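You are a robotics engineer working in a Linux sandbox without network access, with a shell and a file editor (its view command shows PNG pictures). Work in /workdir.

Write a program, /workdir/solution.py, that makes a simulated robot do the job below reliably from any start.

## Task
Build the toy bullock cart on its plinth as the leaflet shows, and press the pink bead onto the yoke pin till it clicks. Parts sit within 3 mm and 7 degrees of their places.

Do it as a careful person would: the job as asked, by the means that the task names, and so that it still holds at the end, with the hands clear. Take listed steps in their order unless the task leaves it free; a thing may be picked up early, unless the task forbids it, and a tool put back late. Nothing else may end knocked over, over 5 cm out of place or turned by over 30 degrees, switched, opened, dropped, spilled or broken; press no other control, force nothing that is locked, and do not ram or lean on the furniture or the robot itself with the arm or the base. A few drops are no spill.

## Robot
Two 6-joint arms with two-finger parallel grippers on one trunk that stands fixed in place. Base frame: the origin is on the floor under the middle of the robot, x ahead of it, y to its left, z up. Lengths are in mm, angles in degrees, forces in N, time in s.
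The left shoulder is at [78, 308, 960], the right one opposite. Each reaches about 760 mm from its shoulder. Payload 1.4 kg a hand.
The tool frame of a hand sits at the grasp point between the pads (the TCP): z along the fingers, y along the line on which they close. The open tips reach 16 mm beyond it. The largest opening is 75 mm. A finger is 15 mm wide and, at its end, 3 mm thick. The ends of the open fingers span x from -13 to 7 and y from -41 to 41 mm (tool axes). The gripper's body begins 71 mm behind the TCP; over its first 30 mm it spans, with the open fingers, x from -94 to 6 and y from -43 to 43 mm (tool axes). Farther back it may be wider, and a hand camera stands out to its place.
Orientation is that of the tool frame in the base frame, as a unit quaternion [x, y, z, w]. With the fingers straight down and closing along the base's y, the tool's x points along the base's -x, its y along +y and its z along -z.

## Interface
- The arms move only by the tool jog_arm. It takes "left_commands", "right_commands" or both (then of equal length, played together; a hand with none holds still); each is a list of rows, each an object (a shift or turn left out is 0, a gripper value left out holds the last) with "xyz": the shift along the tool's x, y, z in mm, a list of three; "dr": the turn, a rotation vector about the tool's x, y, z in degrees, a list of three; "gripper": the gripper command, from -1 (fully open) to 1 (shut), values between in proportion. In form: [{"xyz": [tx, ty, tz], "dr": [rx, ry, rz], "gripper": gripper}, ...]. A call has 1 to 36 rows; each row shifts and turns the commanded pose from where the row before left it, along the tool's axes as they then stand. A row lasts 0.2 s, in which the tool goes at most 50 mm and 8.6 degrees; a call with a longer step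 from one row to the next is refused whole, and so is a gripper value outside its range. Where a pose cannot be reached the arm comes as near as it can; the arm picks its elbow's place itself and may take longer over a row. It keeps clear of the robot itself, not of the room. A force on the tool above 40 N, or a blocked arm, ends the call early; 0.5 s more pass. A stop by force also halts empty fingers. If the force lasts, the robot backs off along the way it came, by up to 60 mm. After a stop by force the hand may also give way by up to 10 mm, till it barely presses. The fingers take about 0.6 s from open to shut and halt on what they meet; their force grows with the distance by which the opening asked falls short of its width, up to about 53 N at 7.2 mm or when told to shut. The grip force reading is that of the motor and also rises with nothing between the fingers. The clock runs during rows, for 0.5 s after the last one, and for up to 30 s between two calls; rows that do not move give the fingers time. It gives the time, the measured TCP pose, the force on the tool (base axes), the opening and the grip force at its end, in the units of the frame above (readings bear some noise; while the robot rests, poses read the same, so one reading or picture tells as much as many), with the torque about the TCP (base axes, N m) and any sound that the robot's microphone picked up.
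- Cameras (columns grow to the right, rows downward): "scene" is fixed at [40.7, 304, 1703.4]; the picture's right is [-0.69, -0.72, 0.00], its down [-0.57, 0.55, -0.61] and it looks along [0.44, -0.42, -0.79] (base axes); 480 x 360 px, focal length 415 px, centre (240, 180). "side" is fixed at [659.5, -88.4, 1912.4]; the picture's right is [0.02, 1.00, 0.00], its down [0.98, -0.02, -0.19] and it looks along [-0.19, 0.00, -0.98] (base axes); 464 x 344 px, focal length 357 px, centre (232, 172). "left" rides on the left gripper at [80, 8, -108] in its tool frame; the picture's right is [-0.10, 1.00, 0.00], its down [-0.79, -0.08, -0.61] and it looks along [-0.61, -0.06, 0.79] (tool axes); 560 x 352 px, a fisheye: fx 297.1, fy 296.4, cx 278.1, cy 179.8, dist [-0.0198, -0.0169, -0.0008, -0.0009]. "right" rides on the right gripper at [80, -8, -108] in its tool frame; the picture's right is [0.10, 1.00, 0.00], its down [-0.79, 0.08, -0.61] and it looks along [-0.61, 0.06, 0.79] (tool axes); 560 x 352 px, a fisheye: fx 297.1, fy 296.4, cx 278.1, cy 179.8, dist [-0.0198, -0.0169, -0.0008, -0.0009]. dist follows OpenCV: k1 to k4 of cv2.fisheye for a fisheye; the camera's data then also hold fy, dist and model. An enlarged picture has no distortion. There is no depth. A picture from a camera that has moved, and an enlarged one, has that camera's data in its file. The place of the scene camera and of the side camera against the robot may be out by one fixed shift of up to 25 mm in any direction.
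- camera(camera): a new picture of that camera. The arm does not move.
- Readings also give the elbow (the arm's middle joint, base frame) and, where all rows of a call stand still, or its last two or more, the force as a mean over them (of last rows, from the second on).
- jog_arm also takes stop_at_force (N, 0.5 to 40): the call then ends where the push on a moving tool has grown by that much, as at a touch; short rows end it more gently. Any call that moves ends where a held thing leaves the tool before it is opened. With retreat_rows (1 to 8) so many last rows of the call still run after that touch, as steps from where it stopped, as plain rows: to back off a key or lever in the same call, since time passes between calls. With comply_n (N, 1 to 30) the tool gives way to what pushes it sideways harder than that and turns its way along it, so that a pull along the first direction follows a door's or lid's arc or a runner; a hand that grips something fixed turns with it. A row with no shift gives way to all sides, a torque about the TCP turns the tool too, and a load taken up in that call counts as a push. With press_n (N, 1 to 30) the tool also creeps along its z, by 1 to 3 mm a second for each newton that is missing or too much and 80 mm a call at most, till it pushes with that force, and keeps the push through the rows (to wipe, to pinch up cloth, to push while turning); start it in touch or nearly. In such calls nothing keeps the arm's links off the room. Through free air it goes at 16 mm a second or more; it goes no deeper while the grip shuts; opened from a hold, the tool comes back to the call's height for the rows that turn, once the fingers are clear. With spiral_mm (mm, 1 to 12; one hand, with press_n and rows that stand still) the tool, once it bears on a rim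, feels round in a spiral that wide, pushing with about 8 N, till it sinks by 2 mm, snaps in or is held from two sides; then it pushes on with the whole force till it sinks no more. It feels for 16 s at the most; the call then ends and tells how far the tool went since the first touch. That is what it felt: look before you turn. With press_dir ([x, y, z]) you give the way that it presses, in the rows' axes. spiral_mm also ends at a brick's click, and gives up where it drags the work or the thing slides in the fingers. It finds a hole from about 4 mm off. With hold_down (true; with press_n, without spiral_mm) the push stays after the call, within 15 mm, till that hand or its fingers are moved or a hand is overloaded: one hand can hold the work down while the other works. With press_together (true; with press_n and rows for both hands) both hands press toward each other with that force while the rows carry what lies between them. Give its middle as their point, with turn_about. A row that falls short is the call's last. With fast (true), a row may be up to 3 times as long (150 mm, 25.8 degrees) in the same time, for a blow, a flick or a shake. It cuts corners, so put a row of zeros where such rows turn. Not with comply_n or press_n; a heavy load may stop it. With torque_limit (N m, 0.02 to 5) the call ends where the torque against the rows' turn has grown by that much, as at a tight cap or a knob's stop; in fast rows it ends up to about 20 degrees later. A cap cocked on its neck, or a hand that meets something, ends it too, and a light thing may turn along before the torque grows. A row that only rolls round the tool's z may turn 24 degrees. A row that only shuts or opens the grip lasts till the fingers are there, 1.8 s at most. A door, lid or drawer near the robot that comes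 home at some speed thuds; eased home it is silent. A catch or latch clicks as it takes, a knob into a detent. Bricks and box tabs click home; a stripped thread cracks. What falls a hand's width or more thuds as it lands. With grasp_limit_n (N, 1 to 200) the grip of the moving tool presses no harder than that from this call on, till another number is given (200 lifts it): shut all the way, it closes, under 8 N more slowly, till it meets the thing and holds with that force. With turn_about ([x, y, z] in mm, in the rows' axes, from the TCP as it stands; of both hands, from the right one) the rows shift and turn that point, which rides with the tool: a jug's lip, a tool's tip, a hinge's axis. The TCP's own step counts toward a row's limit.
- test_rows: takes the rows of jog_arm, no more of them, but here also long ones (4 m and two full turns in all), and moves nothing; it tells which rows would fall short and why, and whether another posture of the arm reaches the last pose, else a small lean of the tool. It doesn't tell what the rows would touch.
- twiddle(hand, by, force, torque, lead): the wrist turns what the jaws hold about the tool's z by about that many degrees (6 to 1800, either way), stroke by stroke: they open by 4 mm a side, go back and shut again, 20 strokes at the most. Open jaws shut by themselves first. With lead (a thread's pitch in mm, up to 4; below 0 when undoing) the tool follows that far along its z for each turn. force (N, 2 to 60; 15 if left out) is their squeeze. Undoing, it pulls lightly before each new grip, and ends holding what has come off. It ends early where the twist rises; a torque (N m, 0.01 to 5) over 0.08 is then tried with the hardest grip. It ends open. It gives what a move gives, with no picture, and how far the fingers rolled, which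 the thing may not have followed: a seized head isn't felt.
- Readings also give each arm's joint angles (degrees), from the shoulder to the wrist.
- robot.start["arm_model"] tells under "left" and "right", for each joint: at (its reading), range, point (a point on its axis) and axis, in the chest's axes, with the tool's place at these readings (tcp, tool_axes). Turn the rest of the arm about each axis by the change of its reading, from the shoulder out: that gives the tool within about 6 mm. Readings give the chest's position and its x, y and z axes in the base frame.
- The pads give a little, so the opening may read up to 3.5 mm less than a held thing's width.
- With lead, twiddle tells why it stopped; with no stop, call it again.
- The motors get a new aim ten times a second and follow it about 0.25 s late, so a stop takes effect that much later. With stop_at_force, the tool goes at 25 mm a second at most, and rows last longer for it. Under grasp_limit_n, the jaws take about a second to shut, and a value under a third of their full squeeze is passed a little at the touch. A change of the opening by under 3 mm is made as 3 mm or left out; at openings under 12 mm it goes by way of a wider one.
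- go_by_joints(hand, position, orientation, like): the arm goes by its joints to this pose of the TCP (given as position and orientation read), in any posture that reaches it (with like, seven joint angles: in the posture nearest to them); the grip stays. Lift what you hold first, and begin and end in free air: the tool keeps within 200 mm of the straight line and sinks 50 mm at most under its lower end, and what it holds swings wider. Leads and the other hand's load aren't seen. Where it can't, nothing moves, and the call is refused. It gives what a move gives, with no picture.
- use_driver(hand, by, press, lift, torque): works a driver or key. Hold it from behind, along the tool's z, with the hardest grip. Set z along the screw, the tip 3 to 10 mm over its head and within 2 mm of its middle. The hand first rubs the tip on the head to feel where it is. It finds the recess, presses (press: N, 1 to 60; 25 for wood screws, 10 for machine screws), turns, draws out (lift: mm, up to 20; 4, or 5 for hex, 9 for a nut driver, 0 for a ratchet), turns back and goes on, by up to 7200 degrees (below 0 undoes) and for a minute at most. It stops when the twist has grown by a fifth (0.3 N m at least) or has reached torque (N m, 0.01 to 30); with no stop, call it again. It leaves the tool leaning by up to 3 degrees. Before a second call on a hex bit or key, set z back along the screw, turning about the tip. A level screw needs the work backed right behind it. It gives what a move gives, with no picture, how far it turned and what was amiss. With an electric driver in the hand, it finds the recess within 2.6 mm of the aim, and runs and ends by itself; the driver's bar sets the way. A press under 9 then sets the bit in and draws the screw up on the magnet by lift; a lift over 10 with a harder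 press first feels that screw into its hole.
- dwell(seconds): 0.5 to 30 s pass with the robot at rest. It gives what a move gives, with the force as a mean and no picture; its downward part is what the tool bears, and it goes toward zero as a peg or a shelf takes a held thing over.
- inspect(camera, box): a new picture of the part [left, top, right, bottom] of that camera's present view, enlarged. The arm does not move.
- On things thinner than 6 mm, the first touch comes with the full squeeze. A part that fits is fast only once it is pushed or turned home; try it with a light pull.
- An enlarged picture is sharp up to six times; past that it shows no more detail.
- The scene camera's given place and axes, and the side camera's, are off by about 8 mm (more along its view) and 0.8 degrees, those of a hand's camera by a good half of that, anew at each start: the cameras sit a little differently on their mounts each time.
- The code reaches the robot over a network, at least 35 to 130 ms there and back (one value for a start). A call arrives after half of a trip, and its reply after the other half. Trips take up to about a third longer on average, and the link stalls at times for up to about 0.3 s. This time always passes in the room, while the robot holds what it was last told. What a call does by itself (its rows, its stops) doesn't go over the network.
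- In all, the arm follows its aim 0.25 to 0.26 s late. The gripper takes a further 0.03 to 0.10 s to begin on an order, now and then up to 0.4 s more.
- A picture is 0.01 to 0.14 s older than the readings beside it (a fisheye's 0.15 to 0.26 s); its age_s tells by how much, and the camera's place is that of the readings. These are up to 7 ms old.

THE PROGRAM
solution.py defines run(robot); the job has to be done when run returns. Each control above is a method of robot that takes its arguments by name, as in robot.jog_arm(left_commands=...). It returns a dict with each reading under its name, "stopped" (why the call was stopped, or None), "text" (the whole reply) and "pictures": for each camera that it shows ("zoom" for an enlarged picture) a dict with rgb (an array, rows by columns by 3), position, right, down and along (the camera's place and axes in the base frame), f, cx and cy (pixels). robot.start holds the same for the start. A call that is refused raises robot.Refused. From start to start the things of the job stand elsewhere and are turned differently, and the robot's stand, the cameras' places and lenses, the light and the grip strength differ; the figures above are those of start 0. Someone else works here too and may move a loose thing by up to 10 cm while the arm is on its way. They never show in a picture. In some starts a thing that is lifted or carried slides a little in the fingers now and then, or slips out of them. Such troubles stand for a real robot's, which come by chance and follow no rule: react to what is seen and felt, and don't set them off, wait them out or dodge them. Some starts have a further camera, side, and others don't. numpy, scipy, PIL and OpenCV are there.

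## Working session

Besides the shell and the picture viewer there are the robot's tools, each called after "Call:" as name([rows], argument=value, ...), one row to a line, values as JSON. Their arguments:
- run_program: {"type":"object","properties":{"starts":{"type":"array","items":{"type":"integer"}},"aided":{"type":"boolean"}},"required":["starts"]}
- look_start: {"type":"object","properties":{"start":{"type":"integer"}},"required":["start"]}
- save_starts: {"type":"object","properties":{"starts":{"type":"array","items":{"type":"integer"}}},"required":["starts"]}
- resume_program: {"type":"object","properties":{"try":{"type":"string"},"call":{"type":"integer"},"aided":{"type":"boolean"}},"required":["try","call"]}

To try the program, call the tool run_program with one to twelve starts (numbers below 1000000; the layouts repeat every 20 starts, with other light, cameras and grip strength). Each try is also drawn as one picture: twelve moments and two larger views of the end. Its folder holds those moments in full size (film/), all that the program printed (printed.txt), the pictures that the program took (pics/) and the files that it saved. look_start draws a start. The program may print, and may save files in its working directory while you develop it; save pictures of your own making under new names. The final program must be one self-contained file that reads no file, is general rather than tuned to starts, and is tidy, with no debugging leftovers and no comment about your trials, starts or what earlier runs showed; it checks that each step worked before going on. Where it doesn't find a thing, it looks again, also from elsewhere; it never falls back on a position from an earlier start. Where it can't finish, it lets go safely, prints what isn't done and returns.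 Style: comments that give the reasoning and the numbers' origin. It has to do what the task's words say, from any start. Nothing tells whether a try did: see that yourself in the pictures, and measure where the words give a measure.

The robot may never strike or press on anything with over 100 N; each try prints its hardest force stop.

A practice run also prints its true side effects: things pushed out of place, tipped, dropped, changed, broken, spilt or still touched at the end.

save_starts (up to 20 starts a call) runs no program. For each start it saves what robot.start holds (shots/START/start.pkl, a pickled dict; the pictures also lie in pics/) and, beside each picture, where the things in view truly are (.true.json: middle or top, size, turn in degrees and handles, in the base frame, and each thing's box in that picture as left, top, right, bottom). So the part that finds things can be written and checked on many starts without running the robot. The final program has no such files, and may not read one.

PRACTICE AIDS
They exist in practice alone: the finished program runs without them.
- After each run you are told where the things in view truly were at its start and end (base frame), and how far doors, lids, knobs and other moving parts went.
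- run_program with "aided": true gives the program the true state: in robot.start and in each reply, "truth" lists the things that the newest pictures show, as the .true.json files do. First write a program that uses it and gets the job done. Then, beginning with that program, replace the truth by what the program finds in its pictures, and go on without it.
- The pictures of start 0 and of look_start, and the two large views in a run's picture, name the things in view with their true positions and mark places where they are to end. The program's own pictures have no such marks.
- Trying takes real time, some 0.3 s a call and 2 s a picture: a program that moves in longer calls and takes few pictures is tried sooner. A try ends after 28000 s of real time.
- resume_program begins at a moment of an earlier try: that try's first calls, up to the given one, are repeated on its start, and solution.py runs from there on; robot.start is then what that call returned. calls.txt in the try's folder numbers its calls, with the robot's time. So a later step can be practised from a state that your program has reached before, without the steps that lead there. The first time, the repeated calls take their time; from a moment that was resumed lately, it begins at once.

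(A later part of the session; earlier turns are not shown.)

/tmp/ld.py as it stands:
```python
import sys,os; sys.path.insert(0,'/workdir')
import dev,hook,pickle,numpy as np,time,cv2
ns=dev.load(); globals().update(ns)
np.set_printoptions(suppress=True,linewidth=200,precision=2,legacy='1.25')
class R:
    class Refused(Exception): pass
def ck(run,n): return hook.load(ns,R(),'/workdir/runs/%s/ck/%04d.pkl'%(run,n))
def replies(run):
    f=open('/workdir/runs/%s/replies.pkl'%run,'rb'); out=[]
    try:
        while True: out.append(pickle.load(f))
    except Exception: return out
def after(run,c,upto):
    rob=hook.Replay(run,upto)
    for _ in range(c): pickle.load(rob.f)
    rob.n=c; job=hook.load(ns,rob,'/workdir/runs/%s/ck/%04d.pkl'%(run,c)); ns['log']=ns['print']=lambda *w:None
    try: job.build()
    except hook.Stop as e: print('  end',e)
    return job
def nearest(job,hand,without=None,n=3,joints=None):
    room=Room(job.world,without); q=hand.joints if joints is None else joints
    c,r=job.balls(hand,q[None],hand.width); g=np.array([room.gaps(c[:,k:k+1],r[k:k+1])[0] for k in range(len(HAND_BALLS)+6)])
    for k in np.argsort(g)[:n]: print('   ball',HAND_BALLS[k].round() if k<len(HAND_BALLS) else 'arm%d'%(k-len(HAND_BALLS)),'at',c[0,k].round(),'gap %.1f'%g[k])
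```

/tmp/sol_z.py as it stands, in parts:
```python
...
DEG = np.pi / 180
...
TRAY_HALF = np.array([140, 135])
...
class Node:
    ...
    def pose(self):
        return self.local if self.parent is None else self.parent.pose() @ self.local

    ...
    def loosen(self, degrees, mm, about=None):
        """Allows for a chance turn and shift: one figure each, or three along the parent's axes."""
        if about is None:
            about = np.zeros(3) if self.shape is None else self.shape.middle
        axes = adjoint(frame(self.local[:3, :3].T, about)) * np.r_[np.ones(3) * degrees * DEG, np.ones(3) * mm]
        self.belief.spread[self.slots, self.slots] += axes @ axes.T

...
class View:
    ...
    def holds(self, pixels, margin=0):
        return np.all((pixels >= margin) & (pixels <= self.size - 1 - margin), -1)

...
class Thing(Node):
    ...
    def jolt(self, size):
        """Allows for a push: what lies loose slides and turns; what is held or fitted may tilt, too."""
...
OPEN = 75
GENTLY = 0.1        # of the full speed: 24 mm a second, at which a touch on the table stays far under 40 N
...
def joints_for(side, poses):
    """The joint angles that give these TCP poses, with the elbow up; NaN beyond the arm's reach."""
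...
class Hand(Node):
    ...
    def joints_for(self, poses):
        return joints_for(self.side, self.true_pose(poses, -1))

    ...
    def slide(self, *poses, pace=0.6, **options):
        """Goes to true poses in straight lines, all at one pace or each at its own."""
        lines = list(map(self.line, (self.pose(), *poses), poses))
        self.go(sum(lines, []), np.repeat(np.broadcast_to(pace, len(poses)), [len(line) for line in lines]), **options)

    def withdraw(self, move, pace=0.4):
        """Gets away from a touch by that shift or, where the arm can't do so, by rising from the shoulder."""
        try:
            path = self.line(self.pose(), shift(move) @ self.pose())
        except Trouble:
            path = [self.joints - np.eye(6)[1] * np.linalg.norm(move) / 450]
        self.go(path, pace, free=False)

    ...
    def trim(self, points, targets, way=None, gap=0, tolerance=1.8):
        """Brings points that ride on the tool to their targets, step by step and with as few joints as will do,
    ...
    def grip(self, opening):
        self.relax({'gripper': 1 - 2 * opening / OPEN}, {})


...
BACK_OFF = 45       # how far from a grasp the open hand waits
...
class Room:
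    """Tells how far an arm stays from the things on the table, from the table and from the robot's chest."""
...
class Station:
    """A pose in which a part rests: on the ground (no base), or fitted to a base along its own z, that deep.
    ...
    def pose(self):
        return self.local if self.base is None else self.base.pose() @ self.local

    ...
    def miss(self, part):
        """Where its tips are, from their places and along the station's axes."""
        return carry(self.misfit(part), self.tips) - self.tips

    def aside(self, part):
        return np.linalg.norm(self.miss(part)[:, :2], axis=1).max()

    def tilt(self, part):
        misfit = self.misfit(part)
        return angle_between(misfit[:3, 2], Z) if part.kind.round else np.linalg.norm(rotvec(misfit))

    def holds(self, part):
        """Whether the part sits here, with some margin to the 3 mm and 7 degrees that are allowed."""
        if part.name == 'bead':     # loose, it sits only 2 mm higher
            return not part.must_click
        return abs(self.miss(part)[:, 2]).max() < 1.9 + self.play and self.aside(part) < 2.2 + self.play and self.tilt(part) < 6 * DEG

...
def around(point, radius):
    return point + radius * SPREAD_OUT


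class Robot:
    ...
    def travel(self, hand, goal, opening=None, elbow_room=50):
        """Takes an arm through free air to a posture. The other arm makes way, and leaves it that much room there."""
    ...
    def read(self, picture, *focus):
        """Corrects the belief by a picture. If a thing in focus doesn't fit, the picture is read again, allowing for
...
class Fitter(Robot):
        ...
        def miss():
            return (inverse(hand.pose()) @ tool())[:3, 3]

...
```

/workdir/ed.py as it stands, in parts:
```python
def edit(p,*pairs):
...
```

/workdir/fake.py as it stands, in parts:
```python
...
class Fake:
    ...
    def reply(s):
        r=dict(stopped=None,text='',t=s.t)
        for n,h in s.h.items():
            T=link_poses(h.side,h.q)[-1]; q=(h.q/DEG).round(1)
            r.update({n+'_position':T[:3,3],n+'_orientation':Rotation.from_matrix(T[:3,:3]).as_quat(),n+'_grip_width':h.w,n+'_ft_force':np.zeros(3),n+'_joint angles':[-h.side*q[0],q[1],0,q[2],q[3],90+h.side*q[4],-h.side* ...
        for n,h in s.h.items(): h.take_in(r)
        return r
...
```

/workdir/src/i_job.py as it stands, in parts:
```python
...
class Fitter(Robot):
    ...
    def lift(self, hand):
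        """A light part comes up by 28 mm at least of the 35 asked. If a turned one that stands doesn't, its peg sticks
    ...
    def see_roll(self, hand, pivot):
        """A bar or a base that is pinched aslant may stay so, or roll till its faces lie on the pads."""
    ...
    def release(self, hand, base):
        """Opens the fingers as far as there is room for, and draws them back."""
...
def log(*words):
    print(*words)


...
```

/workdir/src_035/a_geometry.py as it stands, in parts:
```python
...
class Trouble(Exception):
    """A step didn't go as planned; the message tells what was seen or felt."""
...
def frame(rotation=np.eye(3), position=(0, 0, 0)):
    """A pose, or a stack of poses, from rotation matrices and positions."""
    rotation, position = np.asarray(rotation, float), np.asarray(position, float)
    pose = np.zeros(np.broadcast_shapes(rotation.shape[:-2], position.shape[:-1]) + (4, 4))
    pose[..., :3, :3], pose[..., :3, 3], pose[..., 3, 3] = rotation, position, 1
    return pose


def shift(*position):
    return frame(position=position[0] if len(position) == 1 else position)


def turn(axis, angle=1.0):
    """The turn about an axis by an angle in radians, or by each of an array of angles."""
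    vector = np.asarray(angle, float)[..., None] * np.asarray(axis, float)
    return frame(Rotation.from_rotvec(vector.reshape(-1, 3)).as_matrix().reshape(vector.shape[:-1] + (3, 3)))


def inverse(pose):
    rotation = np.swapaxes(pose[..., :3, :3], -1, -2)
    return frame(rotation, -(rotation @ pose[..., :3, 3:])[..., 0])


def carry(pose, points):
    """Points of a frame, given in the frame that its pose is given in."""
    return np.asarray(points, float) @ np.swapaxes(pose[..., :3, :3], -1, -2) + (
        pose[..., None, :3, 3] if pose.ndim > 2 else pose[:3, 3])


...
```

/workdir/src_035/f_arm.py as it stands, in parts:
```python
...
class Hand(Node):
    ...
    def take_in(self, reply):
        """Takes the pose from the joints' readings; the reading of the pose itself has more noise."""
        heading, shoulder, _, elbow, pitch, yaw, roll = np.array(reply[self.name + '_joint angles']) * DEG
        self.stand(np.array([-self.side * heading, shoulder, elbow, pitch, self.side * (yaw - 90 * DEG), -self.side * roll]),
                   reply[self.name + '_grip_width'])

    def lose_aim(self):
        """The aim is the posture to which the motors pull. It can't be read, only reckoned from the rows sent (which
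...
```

```bash
cd /workdir && for n in 380 461 606; do awk -F'[][ ]' -v n=$n '$2>=n-4 && $2<=n+4' runs/035_start63/log.txt | grep -v "trim\| led " | cut -c1-230; echo; done; cat > /tmp/h1.py <<'E'
exec(open('/tmp/ld.py').read())
import glob
run='035_start63'
cs=sorted(int(f[-8:-4]) for f in glob.glob('/workdir/runs/%s/ck/*.pkl'%run))
for n in (380,461,606):
    c=max(x for x in cs if x<n); job=after(run,c,n)
    for st,p in job.fitted.items():
        if p.name=='linchpin': print(n,st.holds(p),st.miss(p).round(1),round(st.tilt(p)/DEG,1),job.unseen[p])
E
cp -r src /tmp/src_now; timeout 500 python /tmp/h1.py
```

```text
[376 672/897]     look left j0 bed 0.65 drive 0.68
[376 672/897]    miss [[0.14, 0.26, 0.24]] was [[0.1, 0.2, 0.5]] [-0.3  0.5 -0.9] sd [0.44 0.29 0.24]
[379 677/903]     look right j0 bed 0.77 drive 0.81
[379 677/903]    miss [[-0.56, 0.18, 1.34]] was [[-0.0, 0.0, 0.1]] [ 0.4  1.5 -0.9] sd [0.82 1.94 0.82]
[380 677/904]     look left j0 bed 0.74 drive 0.77
[380 677/904]    miss [[-0.23, 0.28, 0.14]] was [[-0.6, 0.2, 1.3]] [ 0.4  1.3 -0.9] sd [0.72 1.94 0.22]
[380 677/904] TROUBLE the linchpin seems to have left its place
[382 684/910]     look right j0 bed 0.76 wheel 0.69 wheel 0.70 plint 0.58 bullo 0.72 bullo 0.71 drive 0.80 linch 0.86 linch 0.80
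[382 684/910] CHECKPOINT 382 8
[382 684/911]    tightness [0.0]
[382 684/911] pick churn right cost 4.2 direct w 18.8 at [ 677. -538.  796.] z [ 0.79 -0.15 -0.59] grasp [-6.  2. 47.] q [-22.  70.  52.   4.   7.  -5.]
[382 684/911]    opening 12.0 [-0.14 -0.66 -0.82 -0.9 ]
[384 690/916]     look right j0 churn 0.82

[457 800/1033]     look left j0 bed 0.68 stake 0.79
[457 800/1033]    miss [[0.33, 0.27, 1.32]] was [[-0.5, 0.5, 1.7]] [-0.7 -0.1 -1.7] sd [0.62 0.36 0.27]
[460 807/1039]     look right j0 bed 0.75 stake 0.84
[460 807/1039]    miss [[0.09, 0.4, 0.82]] was [[-0.0, 0.0, 0.7]] [ 1.  -0.2 -1.8] sd [2.67 1.56 0.73]
[461 807/1041]     look left j0 bed 0.71 stake 0.83
[461 807/1041]    miss [[-0.22, 0.24, 0.33]] was [[0.1, 0.4, 0.8]] [ 0.4  0.2 -1.7] sd [2.47 1.11 0.24]
[461 807/1041] TROUBLE the linchpin seems to have left its place
[463 812/1047]     look right j0 bed 0.82 wheel 0.71 wheel 0.78 tray 0.18 plint 0.65 bullo 0.76 bullo 0.78 drive 0.83 churn 0.81 linch 0.67 linch 0.83

[602 1060/1323]     look left j0 bed 0.64 stake 0.43 stake 0.70 stake 0.26 churn 0.19 linch 0.41
[602 1060/1323]    miss [[-0.11, 0.56, 0.9]] was [[-0.0, 0.3, 0.3]] [0.3 0.8 1.4] sd [0.43 0.22 0.28]
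[605 1066/1331]     look right j0 bed 0.73 stake 0.74
[605 1066/1331]    miss [[-0.0, 0.24, 0.42]] was [[-0.0, 0.0, 0.5]] [-0.1  0.1  1.4] sd [3.94 4.11 1.23]
[606 1066/1334]     look left j0 bed 0.67 stake 0.73
[606 1066/1334]    miss [[0.01, 0.26, 0.6]] was [[-0.0, 0.2, 0.4]] [-0.1  0.2  1.4] sd [3.87 4.09 0.47]
[606 1066/1334] TROUBLE the linchpin seems to have left its place
[608 1073/1341]     look right j0 bed 0.69 wheel 0.73 wheel 0.74 stake 0.78 stake 0.80 stake 0.72 stake 0.82 stake 0.70 plint 0.75 bullo 0.79 bullo 0.81 drive 0.83 churn 0.77 linch 0.83 linch 0.80
[608 1073/1341] CHECKPOINT 608 14
[608 1073/1343]    tightness [0.0]
[608 1073/1343] pick red stake right cost 1.0 direct w 11.2 at [ 436. -320.  792.] z [ 0.08  0.29 -0.95] grasp [-0. -1. 37.] q [-17.  37. 105.  37.  16.  92.]
[608 1073/1343]    opening 11.999999999999996 [ 0.28 -0.38 -0.66 -0.74]
[610 1082/1349]     look right j0 stake 0.02 rail 0.18
[610 1082/1350]     find red stake False  []

  end 
380 False [[ 0.9  0.8 -0.4]] 6.7 0
380 True [[-0.8 -1.   0.3]] 4.2 0
  end 
461 False [[0.7 0.2 0.1]] 6.3 0
461 True [[ 0.3  0.1 -0.3]] 3.7 0
  end 
606 False [[0.8 0.2 0. ]] 6.1 0
606 True [[ 0.8 -0.  -0.1]] 5.9 0
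```

```bash
cd /workdir && diff -rq src src_035; ls runs | tail -5; grep -n "def lift" -A22 src/i_job.py | head -40; grep -n "def holds" -A6 src/g_plan.py
```

```text
fake_start3
fake_start4
fake_start6
fake_start7
fake_start9
376:    def lift(self, hand):
377-        """A light part comes up by 28 mm at least of the 35 asked. If a turned one that stands doesn't, its peg sticks
378-        in the tray; twisted to and fro, it then creeps out under a light pull."""
379-        part, start = hand.held, hand.pose()
380-        axis, upright = part.pose()[:3, 3], part.kind.round and part.pose()[2, 2] > 0.97
381-        hand.slide(shift(35 * Z) @ start, pace=0.3, free=False)
382-        if upright and (hand.pose() - start)[2, 3] < 26:
383-            path = []
384-            for side in (1, -1):
385-                joints = hand.joints_for(shift(axis + 27 * Z) @ turn(Z, side * np.arange(0, 65, 8) * DEG) @ shift(-axis) @ start)
386-                gaps = Room(self.world, part).gaps(*self.balls(hand, np.nan_to_num(joints), hand.width))
387-                joints = list(joints[np.logical_and.accumulate(np.isfinite(hand.strain(joints)) & (gaps > 8))])
388-                path += joints + joints[-2::-1]
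389-            for _ in range(22 * (len(path) > 4)):
390-                hand.go(path, free=False)
391-                log('   twisted', len(path), round((hand.pose() - start)[2, 3], 1), hand.width)
392-                if (hand.pose() - start)[2, 3] > 21:
393-                    break
394-            part.loosen(4, 1.5)
395-            for tray in self.world.left_tray, self.world.right_tray:
396-                tray.jolt(2)
397-
398-    def see_roll(self, hand, pivot):
205:    def holds(self, part):
206-        """Whether the part sits here, with some margin to the 3 mm and 7 degrees that are allowed."""
207-        if part.name == 'bead':     # loose, it sits only 2 mm higher
208-            return not part.must_click
209-        return abs(self.miss(part)[:, 2]).max() < 1.9 + self.play and self.aside(part) < 2.2 + self.play and self.tilt(part) < 6 * DEG
210-
211-    def engages(self, part):
```

```bash
cd /workdir && python - <<'E'
from ed import edit
edit('i',
("    def lift(self, hand):","    def see_roll(self, hand, pivot):",'''    def lift(self, hand):
        """Lifts what is held. A light part comes up by 28 of the 35 mm asked, and the arm reads 2 to 4 N. One that stands
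        on a tray, but not in a hole made for it, may stick there; it then takes the tray along, which shows as 7 N."""
        world, part, start = self.world, hand.held, hand.pose()
        foot, upright = part.pose()[:3, 3], part.kind.round and part.pose()[2, 2] > 0.5
        hand.slide(shift(35 * Z) @ start, pace=0.3, free=False)
        for tray in world.left_tray, world.right_tray:
            spot = carry(inverse(tray.pose()), foot)
            astray = np.all(abs(spot[:2]) < TRAY_HALF) and all(np.linalg.norm(home[:3, 3] - spot) > 9 for _, home in part.homes)
            if upright and astray and hand.load > 4.5 and (hand.pose() - start)[2, 3] < 28.5:
                hand.slide(start, pace=0.3, free=False)
                self.release(hand, None)
                part.checked = False
                self.prise(hand, part, tray)
                raise Trouble(f'the {part.name} stuck in the tray')

    def prise(self, hand, part, tray):
        """One finger goes behind the part and the other down beside the tray. Their squeeze tips the part over its
        shoulder, which levers the peg out. If the nearest edge has been of no use twice, another one has its turn."""
        radius, options = part.shape.points[:, 0].max(), []

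        def spot():
            return carry(inverse(tray.pose()), part.pose()[:3, 3]) * (1, 1, 0)

        def span(way):
            return TRAY_HALF @ abs(way[:2]) - spot() @ way + radius

        def tool(way, side, gap):
            """Leaning by 18 degrees, one fingertip is 6 mm over the tray and the other 8 mm under its top."""
            lean = turn(np.cross(Z, way), 18 * DEG)[:3, :3]
            middle = spot() + (span(way) / 2 - radius) * way - Z
            return tray.pose() @ frame(lean @ np.c_[np.cross(side * way, -Z), side * way, -Z], middle) @ shift(-(16 + gap) * Z)

        def look(jolt):
            part.loosen(4 * jolt, jolt)
            tray.jolt(jolt)
            self.look(hand.camera, around(hand.pose()[:3, 3], 70), part, tray)

        look(2)
        for way in -X, -Y, Y, X:
            if span(way) + 18 < OPEN:
                costs = Room(self.world, part).costs([hand], np.array([tool(way, side, 0) for side in (1, -1)]),
                                                     np.full(2, span(way) + 18), Station(None, part.pose()), graze=4)[0]
                options += [(way, (1, -1)[costs.argmin()])] * int(costs.min() < np.inf)
        if not options:
            return
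        way, side = options[(len(part.grips) - 1) // 2 % len(options)]
        log('   prise', way, side, span(way), len(options))
        self.travel(hand, hand.joints_for(tool(way, side, BACK_OFF)), span(way) + 18)
        for gap, pace in (18, 0.3), (2, GENTLY):
            look(0.5)
            hand.slide(tool(way, side, gap), pace=pace, free=False)
        look(0.5)
        hand.trim(np.zeros((1, 3)), tool(way, side, 0)[None, :3, 3], tolerance=1.2)
        for opening in span(way) - np.array([2, 8, 15, 22, 22, -18]):      # in steps, lest the part be flung
            hand.grip(max(opening, 13))
            look(2)
        hand.withdraw(-BACK_OFF * hand.pose()[:3, 2])

'''))
edit('f',("""                   reply[self.name + '_grip_width'])
""","""                   reply[self.name + '_grip_width'])
        self.load = -reply[self.name + '_ft_force'][2]
"""))
edit('g',("""        return abs(self.miss(part)[:, 2]).max() < 1.9 + self.play and self.aside(part) < 2.2 + self.play and self.tilt(part) < 6 * DEG
""","""        upright = self.tilt(part) < max(6 * DEG, 2.2 / part.shape.reach)       # a linchpin's tilt shows only to 2 degrees
        return upright and abs(self.miss(part)[:, 2]).max() < 1.9 + self.play and self.aside(part) < 2.2 + self.play
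"""))
E
grep -n "def see_roll" -B3 -A3 src/i_job.py; cat ed.py; grep -n "def turn\|def frame\|def carry" -A8 src/a_geometry.py | head -50
```

```text
432-            look(2)
433-        hand.withdraw(-BACK_OFF * hand.pose()[:3, 2])
434-
435:    def see_roll(self, hand, pivot):
436-        """A bar or a base that is pinched aslant may stay so, or roll till its faces lie on the pads."""
437-        world, part = self.world, hand.held
438-        period, sliding = (np.pi, 2.5) if part.name == 'bullock' else (np.pi / 2, 0.7)
def edit(p,*pairs):
    p=p if '/' in p or p.endswith('.py') else [f for f in __import__('glob').glob('/workdir/src/%s*.py'%p)][0]
    s=open(p).read()
    for pair in pairs:
        if len(pair)==3:
            a,z,b=pair; assert s.count(a)==1,(p,a,s.count(a)); i=s.index(a); j=s.index(z,i+1) if z else len(s); s=s[:i]+b+s[j:]
        else:
            a,b=pair; assert s.count(a)==1,(p,a,s.count(a)); s=s.replace(a,b)
    open(p,'w').write(s)
25:def frame(rotation=np.eye(3), position=(0, 0, 0)):
26-    """A pose, or a stack of poses, from rotation matrices and positions."""
27-    rotation, position = np.asarray(rotation, float), np.asarray(position, float)
28-    pose = np.zeros(np.broadcast_shapes(rotation.shape[:-2], position.shape[:-1]) + (4, 4))
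29-    pose[..., :3, :3], pose[..., :3, 3], pose[..., 3, 3] = rotation, position, 1
30-    return pose
31-
32-
33-def shift(*position):
--
37:def turn(axis, angle=1.0):
38-    """The turn about an axis by an angle in radians, or by each of an array of angles."""
39-    vector = np.asarray(angle, float)[..., None] * np.asarray(axis, float)
40-    return frame(Rotation.from_rotvec(vector.reshape(-1, 3)).as_matrix().reshape(vector.shape[:-1] + (3, 3)))
41-
42-
43-def inverse(pose):
44-    rotation = np.swapaxes(pose[..., :3, :3], -1, -2)
45-    return frame(rotation, -(rotation @ pose[..., :3, 3:])[..., 0])
--
48:def carry(pose, points):
49-    """Points of a frame, given in the frame that its pose is given in."""
50-    return np.asarray(points, float) @ np.swapaxes(pose[..., :3, :3], -1, -2) + (
51-        pose[..., None, :3, 3] if pose.ndim > 2 else pose[:3, 3])
52-
53-
54-def rotvec(pose):
55-    return Rotation.from_matrix(pose[..., :3, :3]).as_rotvec()
56-
```

```bash
cd /workdir && cat plan.json && wc -l src/* && diff -r src src_035 | head -200
```

```text
{"all":{"patience":7,"skip":1}}
   305 src/a_geometry.py
   202 src/b_parts.py
   352 src/c_sight.py
   108 src/d_search.py
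   264 src/e_world.py
   394 src/f_arm.py
   354 src/g_plan.py
   298 src/h_move.py
   759 src/i_job.py
  3036 total
diff -r src/f_arm.py src_035/f_arm.py
160d159
<         self.load = -reply[self.name + '_ft_force'][2]
diff -r src/g_plan.py src_035/g_plan.py
209,210c209
<         upright = self.tilt(part) < max(6 * DEG, 2.2 / part.shape.reach)       # a linchpin's tilt shows only to 2 degrees
<         return upright and abs(self.miss(part)[:, 2]).max() < 1.9 + self.play and self.aside(part) < 2.2 + self.play
---
>         return abs(self.miss(part)[:, 2]).max() < 1.9 + self.play and self.aside(part) < 2.2 + self.play and self.tilt(part) < 6 * DEG
diff -r src/i_job.py src_035/i_job.py
377,380c377,380
<         """Lifts what is held. A light part comes up by 28 of the 35 mm asked, and the arm reads 2 to 4 N. One that stands
<         on a tray, but not in a hole made for it, may stick there; it then takes the tray along, which shows as 7 N."""
<         world, part, start = self.world, hand.held, hand.pose()
<         foot, upright = part.pose()[:3, 3], part.kind.round and part.pose()[2, 2] > 0.5
---
>         """A light part comes up by 28 mm at least of the 35 asked. If a turned one that stands doesn't, its peg sticks
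>         in the tray; twisted to and fro, it then creeps out under a light pull."""
>         part, start = hand.held, hand.pose()
>         axis, upright = part.pose()[:3, 3], part.kind.round and part.pose()[2, 2] > 0.97
382,433c382,396
<         for tray in world.left_tray, world.right_tray:
<             spot = carry(inverse(tray.pose()), foot)
<             astray = np.all(abs(spot[:2]) < TRAY_HALF) and all(np.linalg.norm(home[:3, 3] - spot) > 9 for _, home in part.homes)
<             if upright and astray and hand.load > 4.5 and (hand.pose() - start)[2, 3] < 28.5:
<                 hand.slide(start, pace=0.3, free=False)
<                 self.release(hand, None)
<                 part.checked = False
<                 self.prise(hand, part, tray)
<                 raise Trouble(f'the {part.name} stuck in the tray')
< 
<     def prise(self, hand, part, tray):
<         """One finger goes behind the part and the other down beside the tray. Their squeeze tips the part over its
<         shoulder, which levers the peg out. If the nearest edge has been of no use twice, another one has its turn."""
<         radius, options = part.shape.points[:, 0].max(), []
< 
<         def spot():
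<             return carry(inverse(tray.pose()), part.pose()[:3, 3]) * (1, 1, 0)
< 
<         def span(way):
<             return TRAY_HALF @ abs(way[:2]) - spot() @ way + radius
< 
<         def tool(way, side, gap):
<             """Leaning by 18 degrees, one fingertip is 6 mm over the tray and the other 8 mm under its top."""
<             lean = turn(np.cross(Z, way), 18 * DEG)[:3, :3]
<             middle = spot() + (span(way) / 2 - radius) * way - Z
<             return tray.pose() @ frame(lean @ np.c_[np.cross(side * way, -Z), side * way, -Z], middle) @ shift(-(16 + gap) * Z)
< 
<         def look(jolt):
<             part.loosen(4 * jolt, jolt)
<             tray.jolt(jolt)
<             self.look(hand.camera, around(hand.pose()[:3, 3], 70), part, tray)
< 
<         look(2)
<         for way in -X, -Y, Y, X:
<             if span(way) + 18 < OPEN:
<                 costs = Room(self.world, part).costs([hand], np.array([tool(way, side, 0) for side in (1, -1)]),
<                                                      np.full(2, span(way) + 18), Station(None, part.pose()), graze=4)[0]
<                 options += [(way, (1, -1)[costs.argmin()])] * int(costs.min() < np.inf)
<         if not options:
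<             return
<         way, side = options[(len(part.grips) - 1) // 2 % len(options)]
<         log('   prise', way, side, span(way), len(options))
<         self.travel(hand, hand.joints_for(tool(way, side, BACK_OFF)), span(way) + 18)
<         for gap, pace in (18, 0.3), (2, GENTLY):
<             look(0.5)
<             hand.slide(tool(way, side, gap), pace=pace, free=False)
<         look(0.5)
<         hand.trim(np.zeros((1, 3)), tool(way, side, 0)[None, :3, 3], tolerance=1.2)
<         for opening in span(way) - np.array([2, 8, 15, 22, 22, -18]):      # in steps, lest the part be flung
<             hand.grip(max(opening, 13))
<             look(2)
<         hand.withdraw(-BACK_OFF * hand.pose()[:3, 2])
---
>         if upright and (hand.pose() - start)[2, 3] < 26:
>             path = []
>             for side in (1, -1):
>                 joints = hand.joints_for(shift(axis + 27 * Z) @ turn(Z, side * np.arange(0, 65, 8) * DEG) @ shift(-axis) @ start)
>                 gaps = Room(self.world, part).gaps(*self.balls(hand, np.nan_to_num(joints), hand.width))
>                 joints = list(joints[np.logical_and.accumulate(np.isfinite(hand.strain(joints)) & (gaps > 8))])
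>                 path += joints + joints[-2::-1]
>             for _ in range(22 * (len(path) > 4)):
>                 hand.go(path, free=False)
>                 log('   twisted', len(path), round((hand.pose() - start)[2, 3], 1), hand.width)
>                 if (hand.pose() - start)[2, 3] > 21:
>                     break
>             part.loosen(4, 1.5)
>             for tray in self.world.left_tray, self.world.right_tray:
>                 tray.jolt(2)
```

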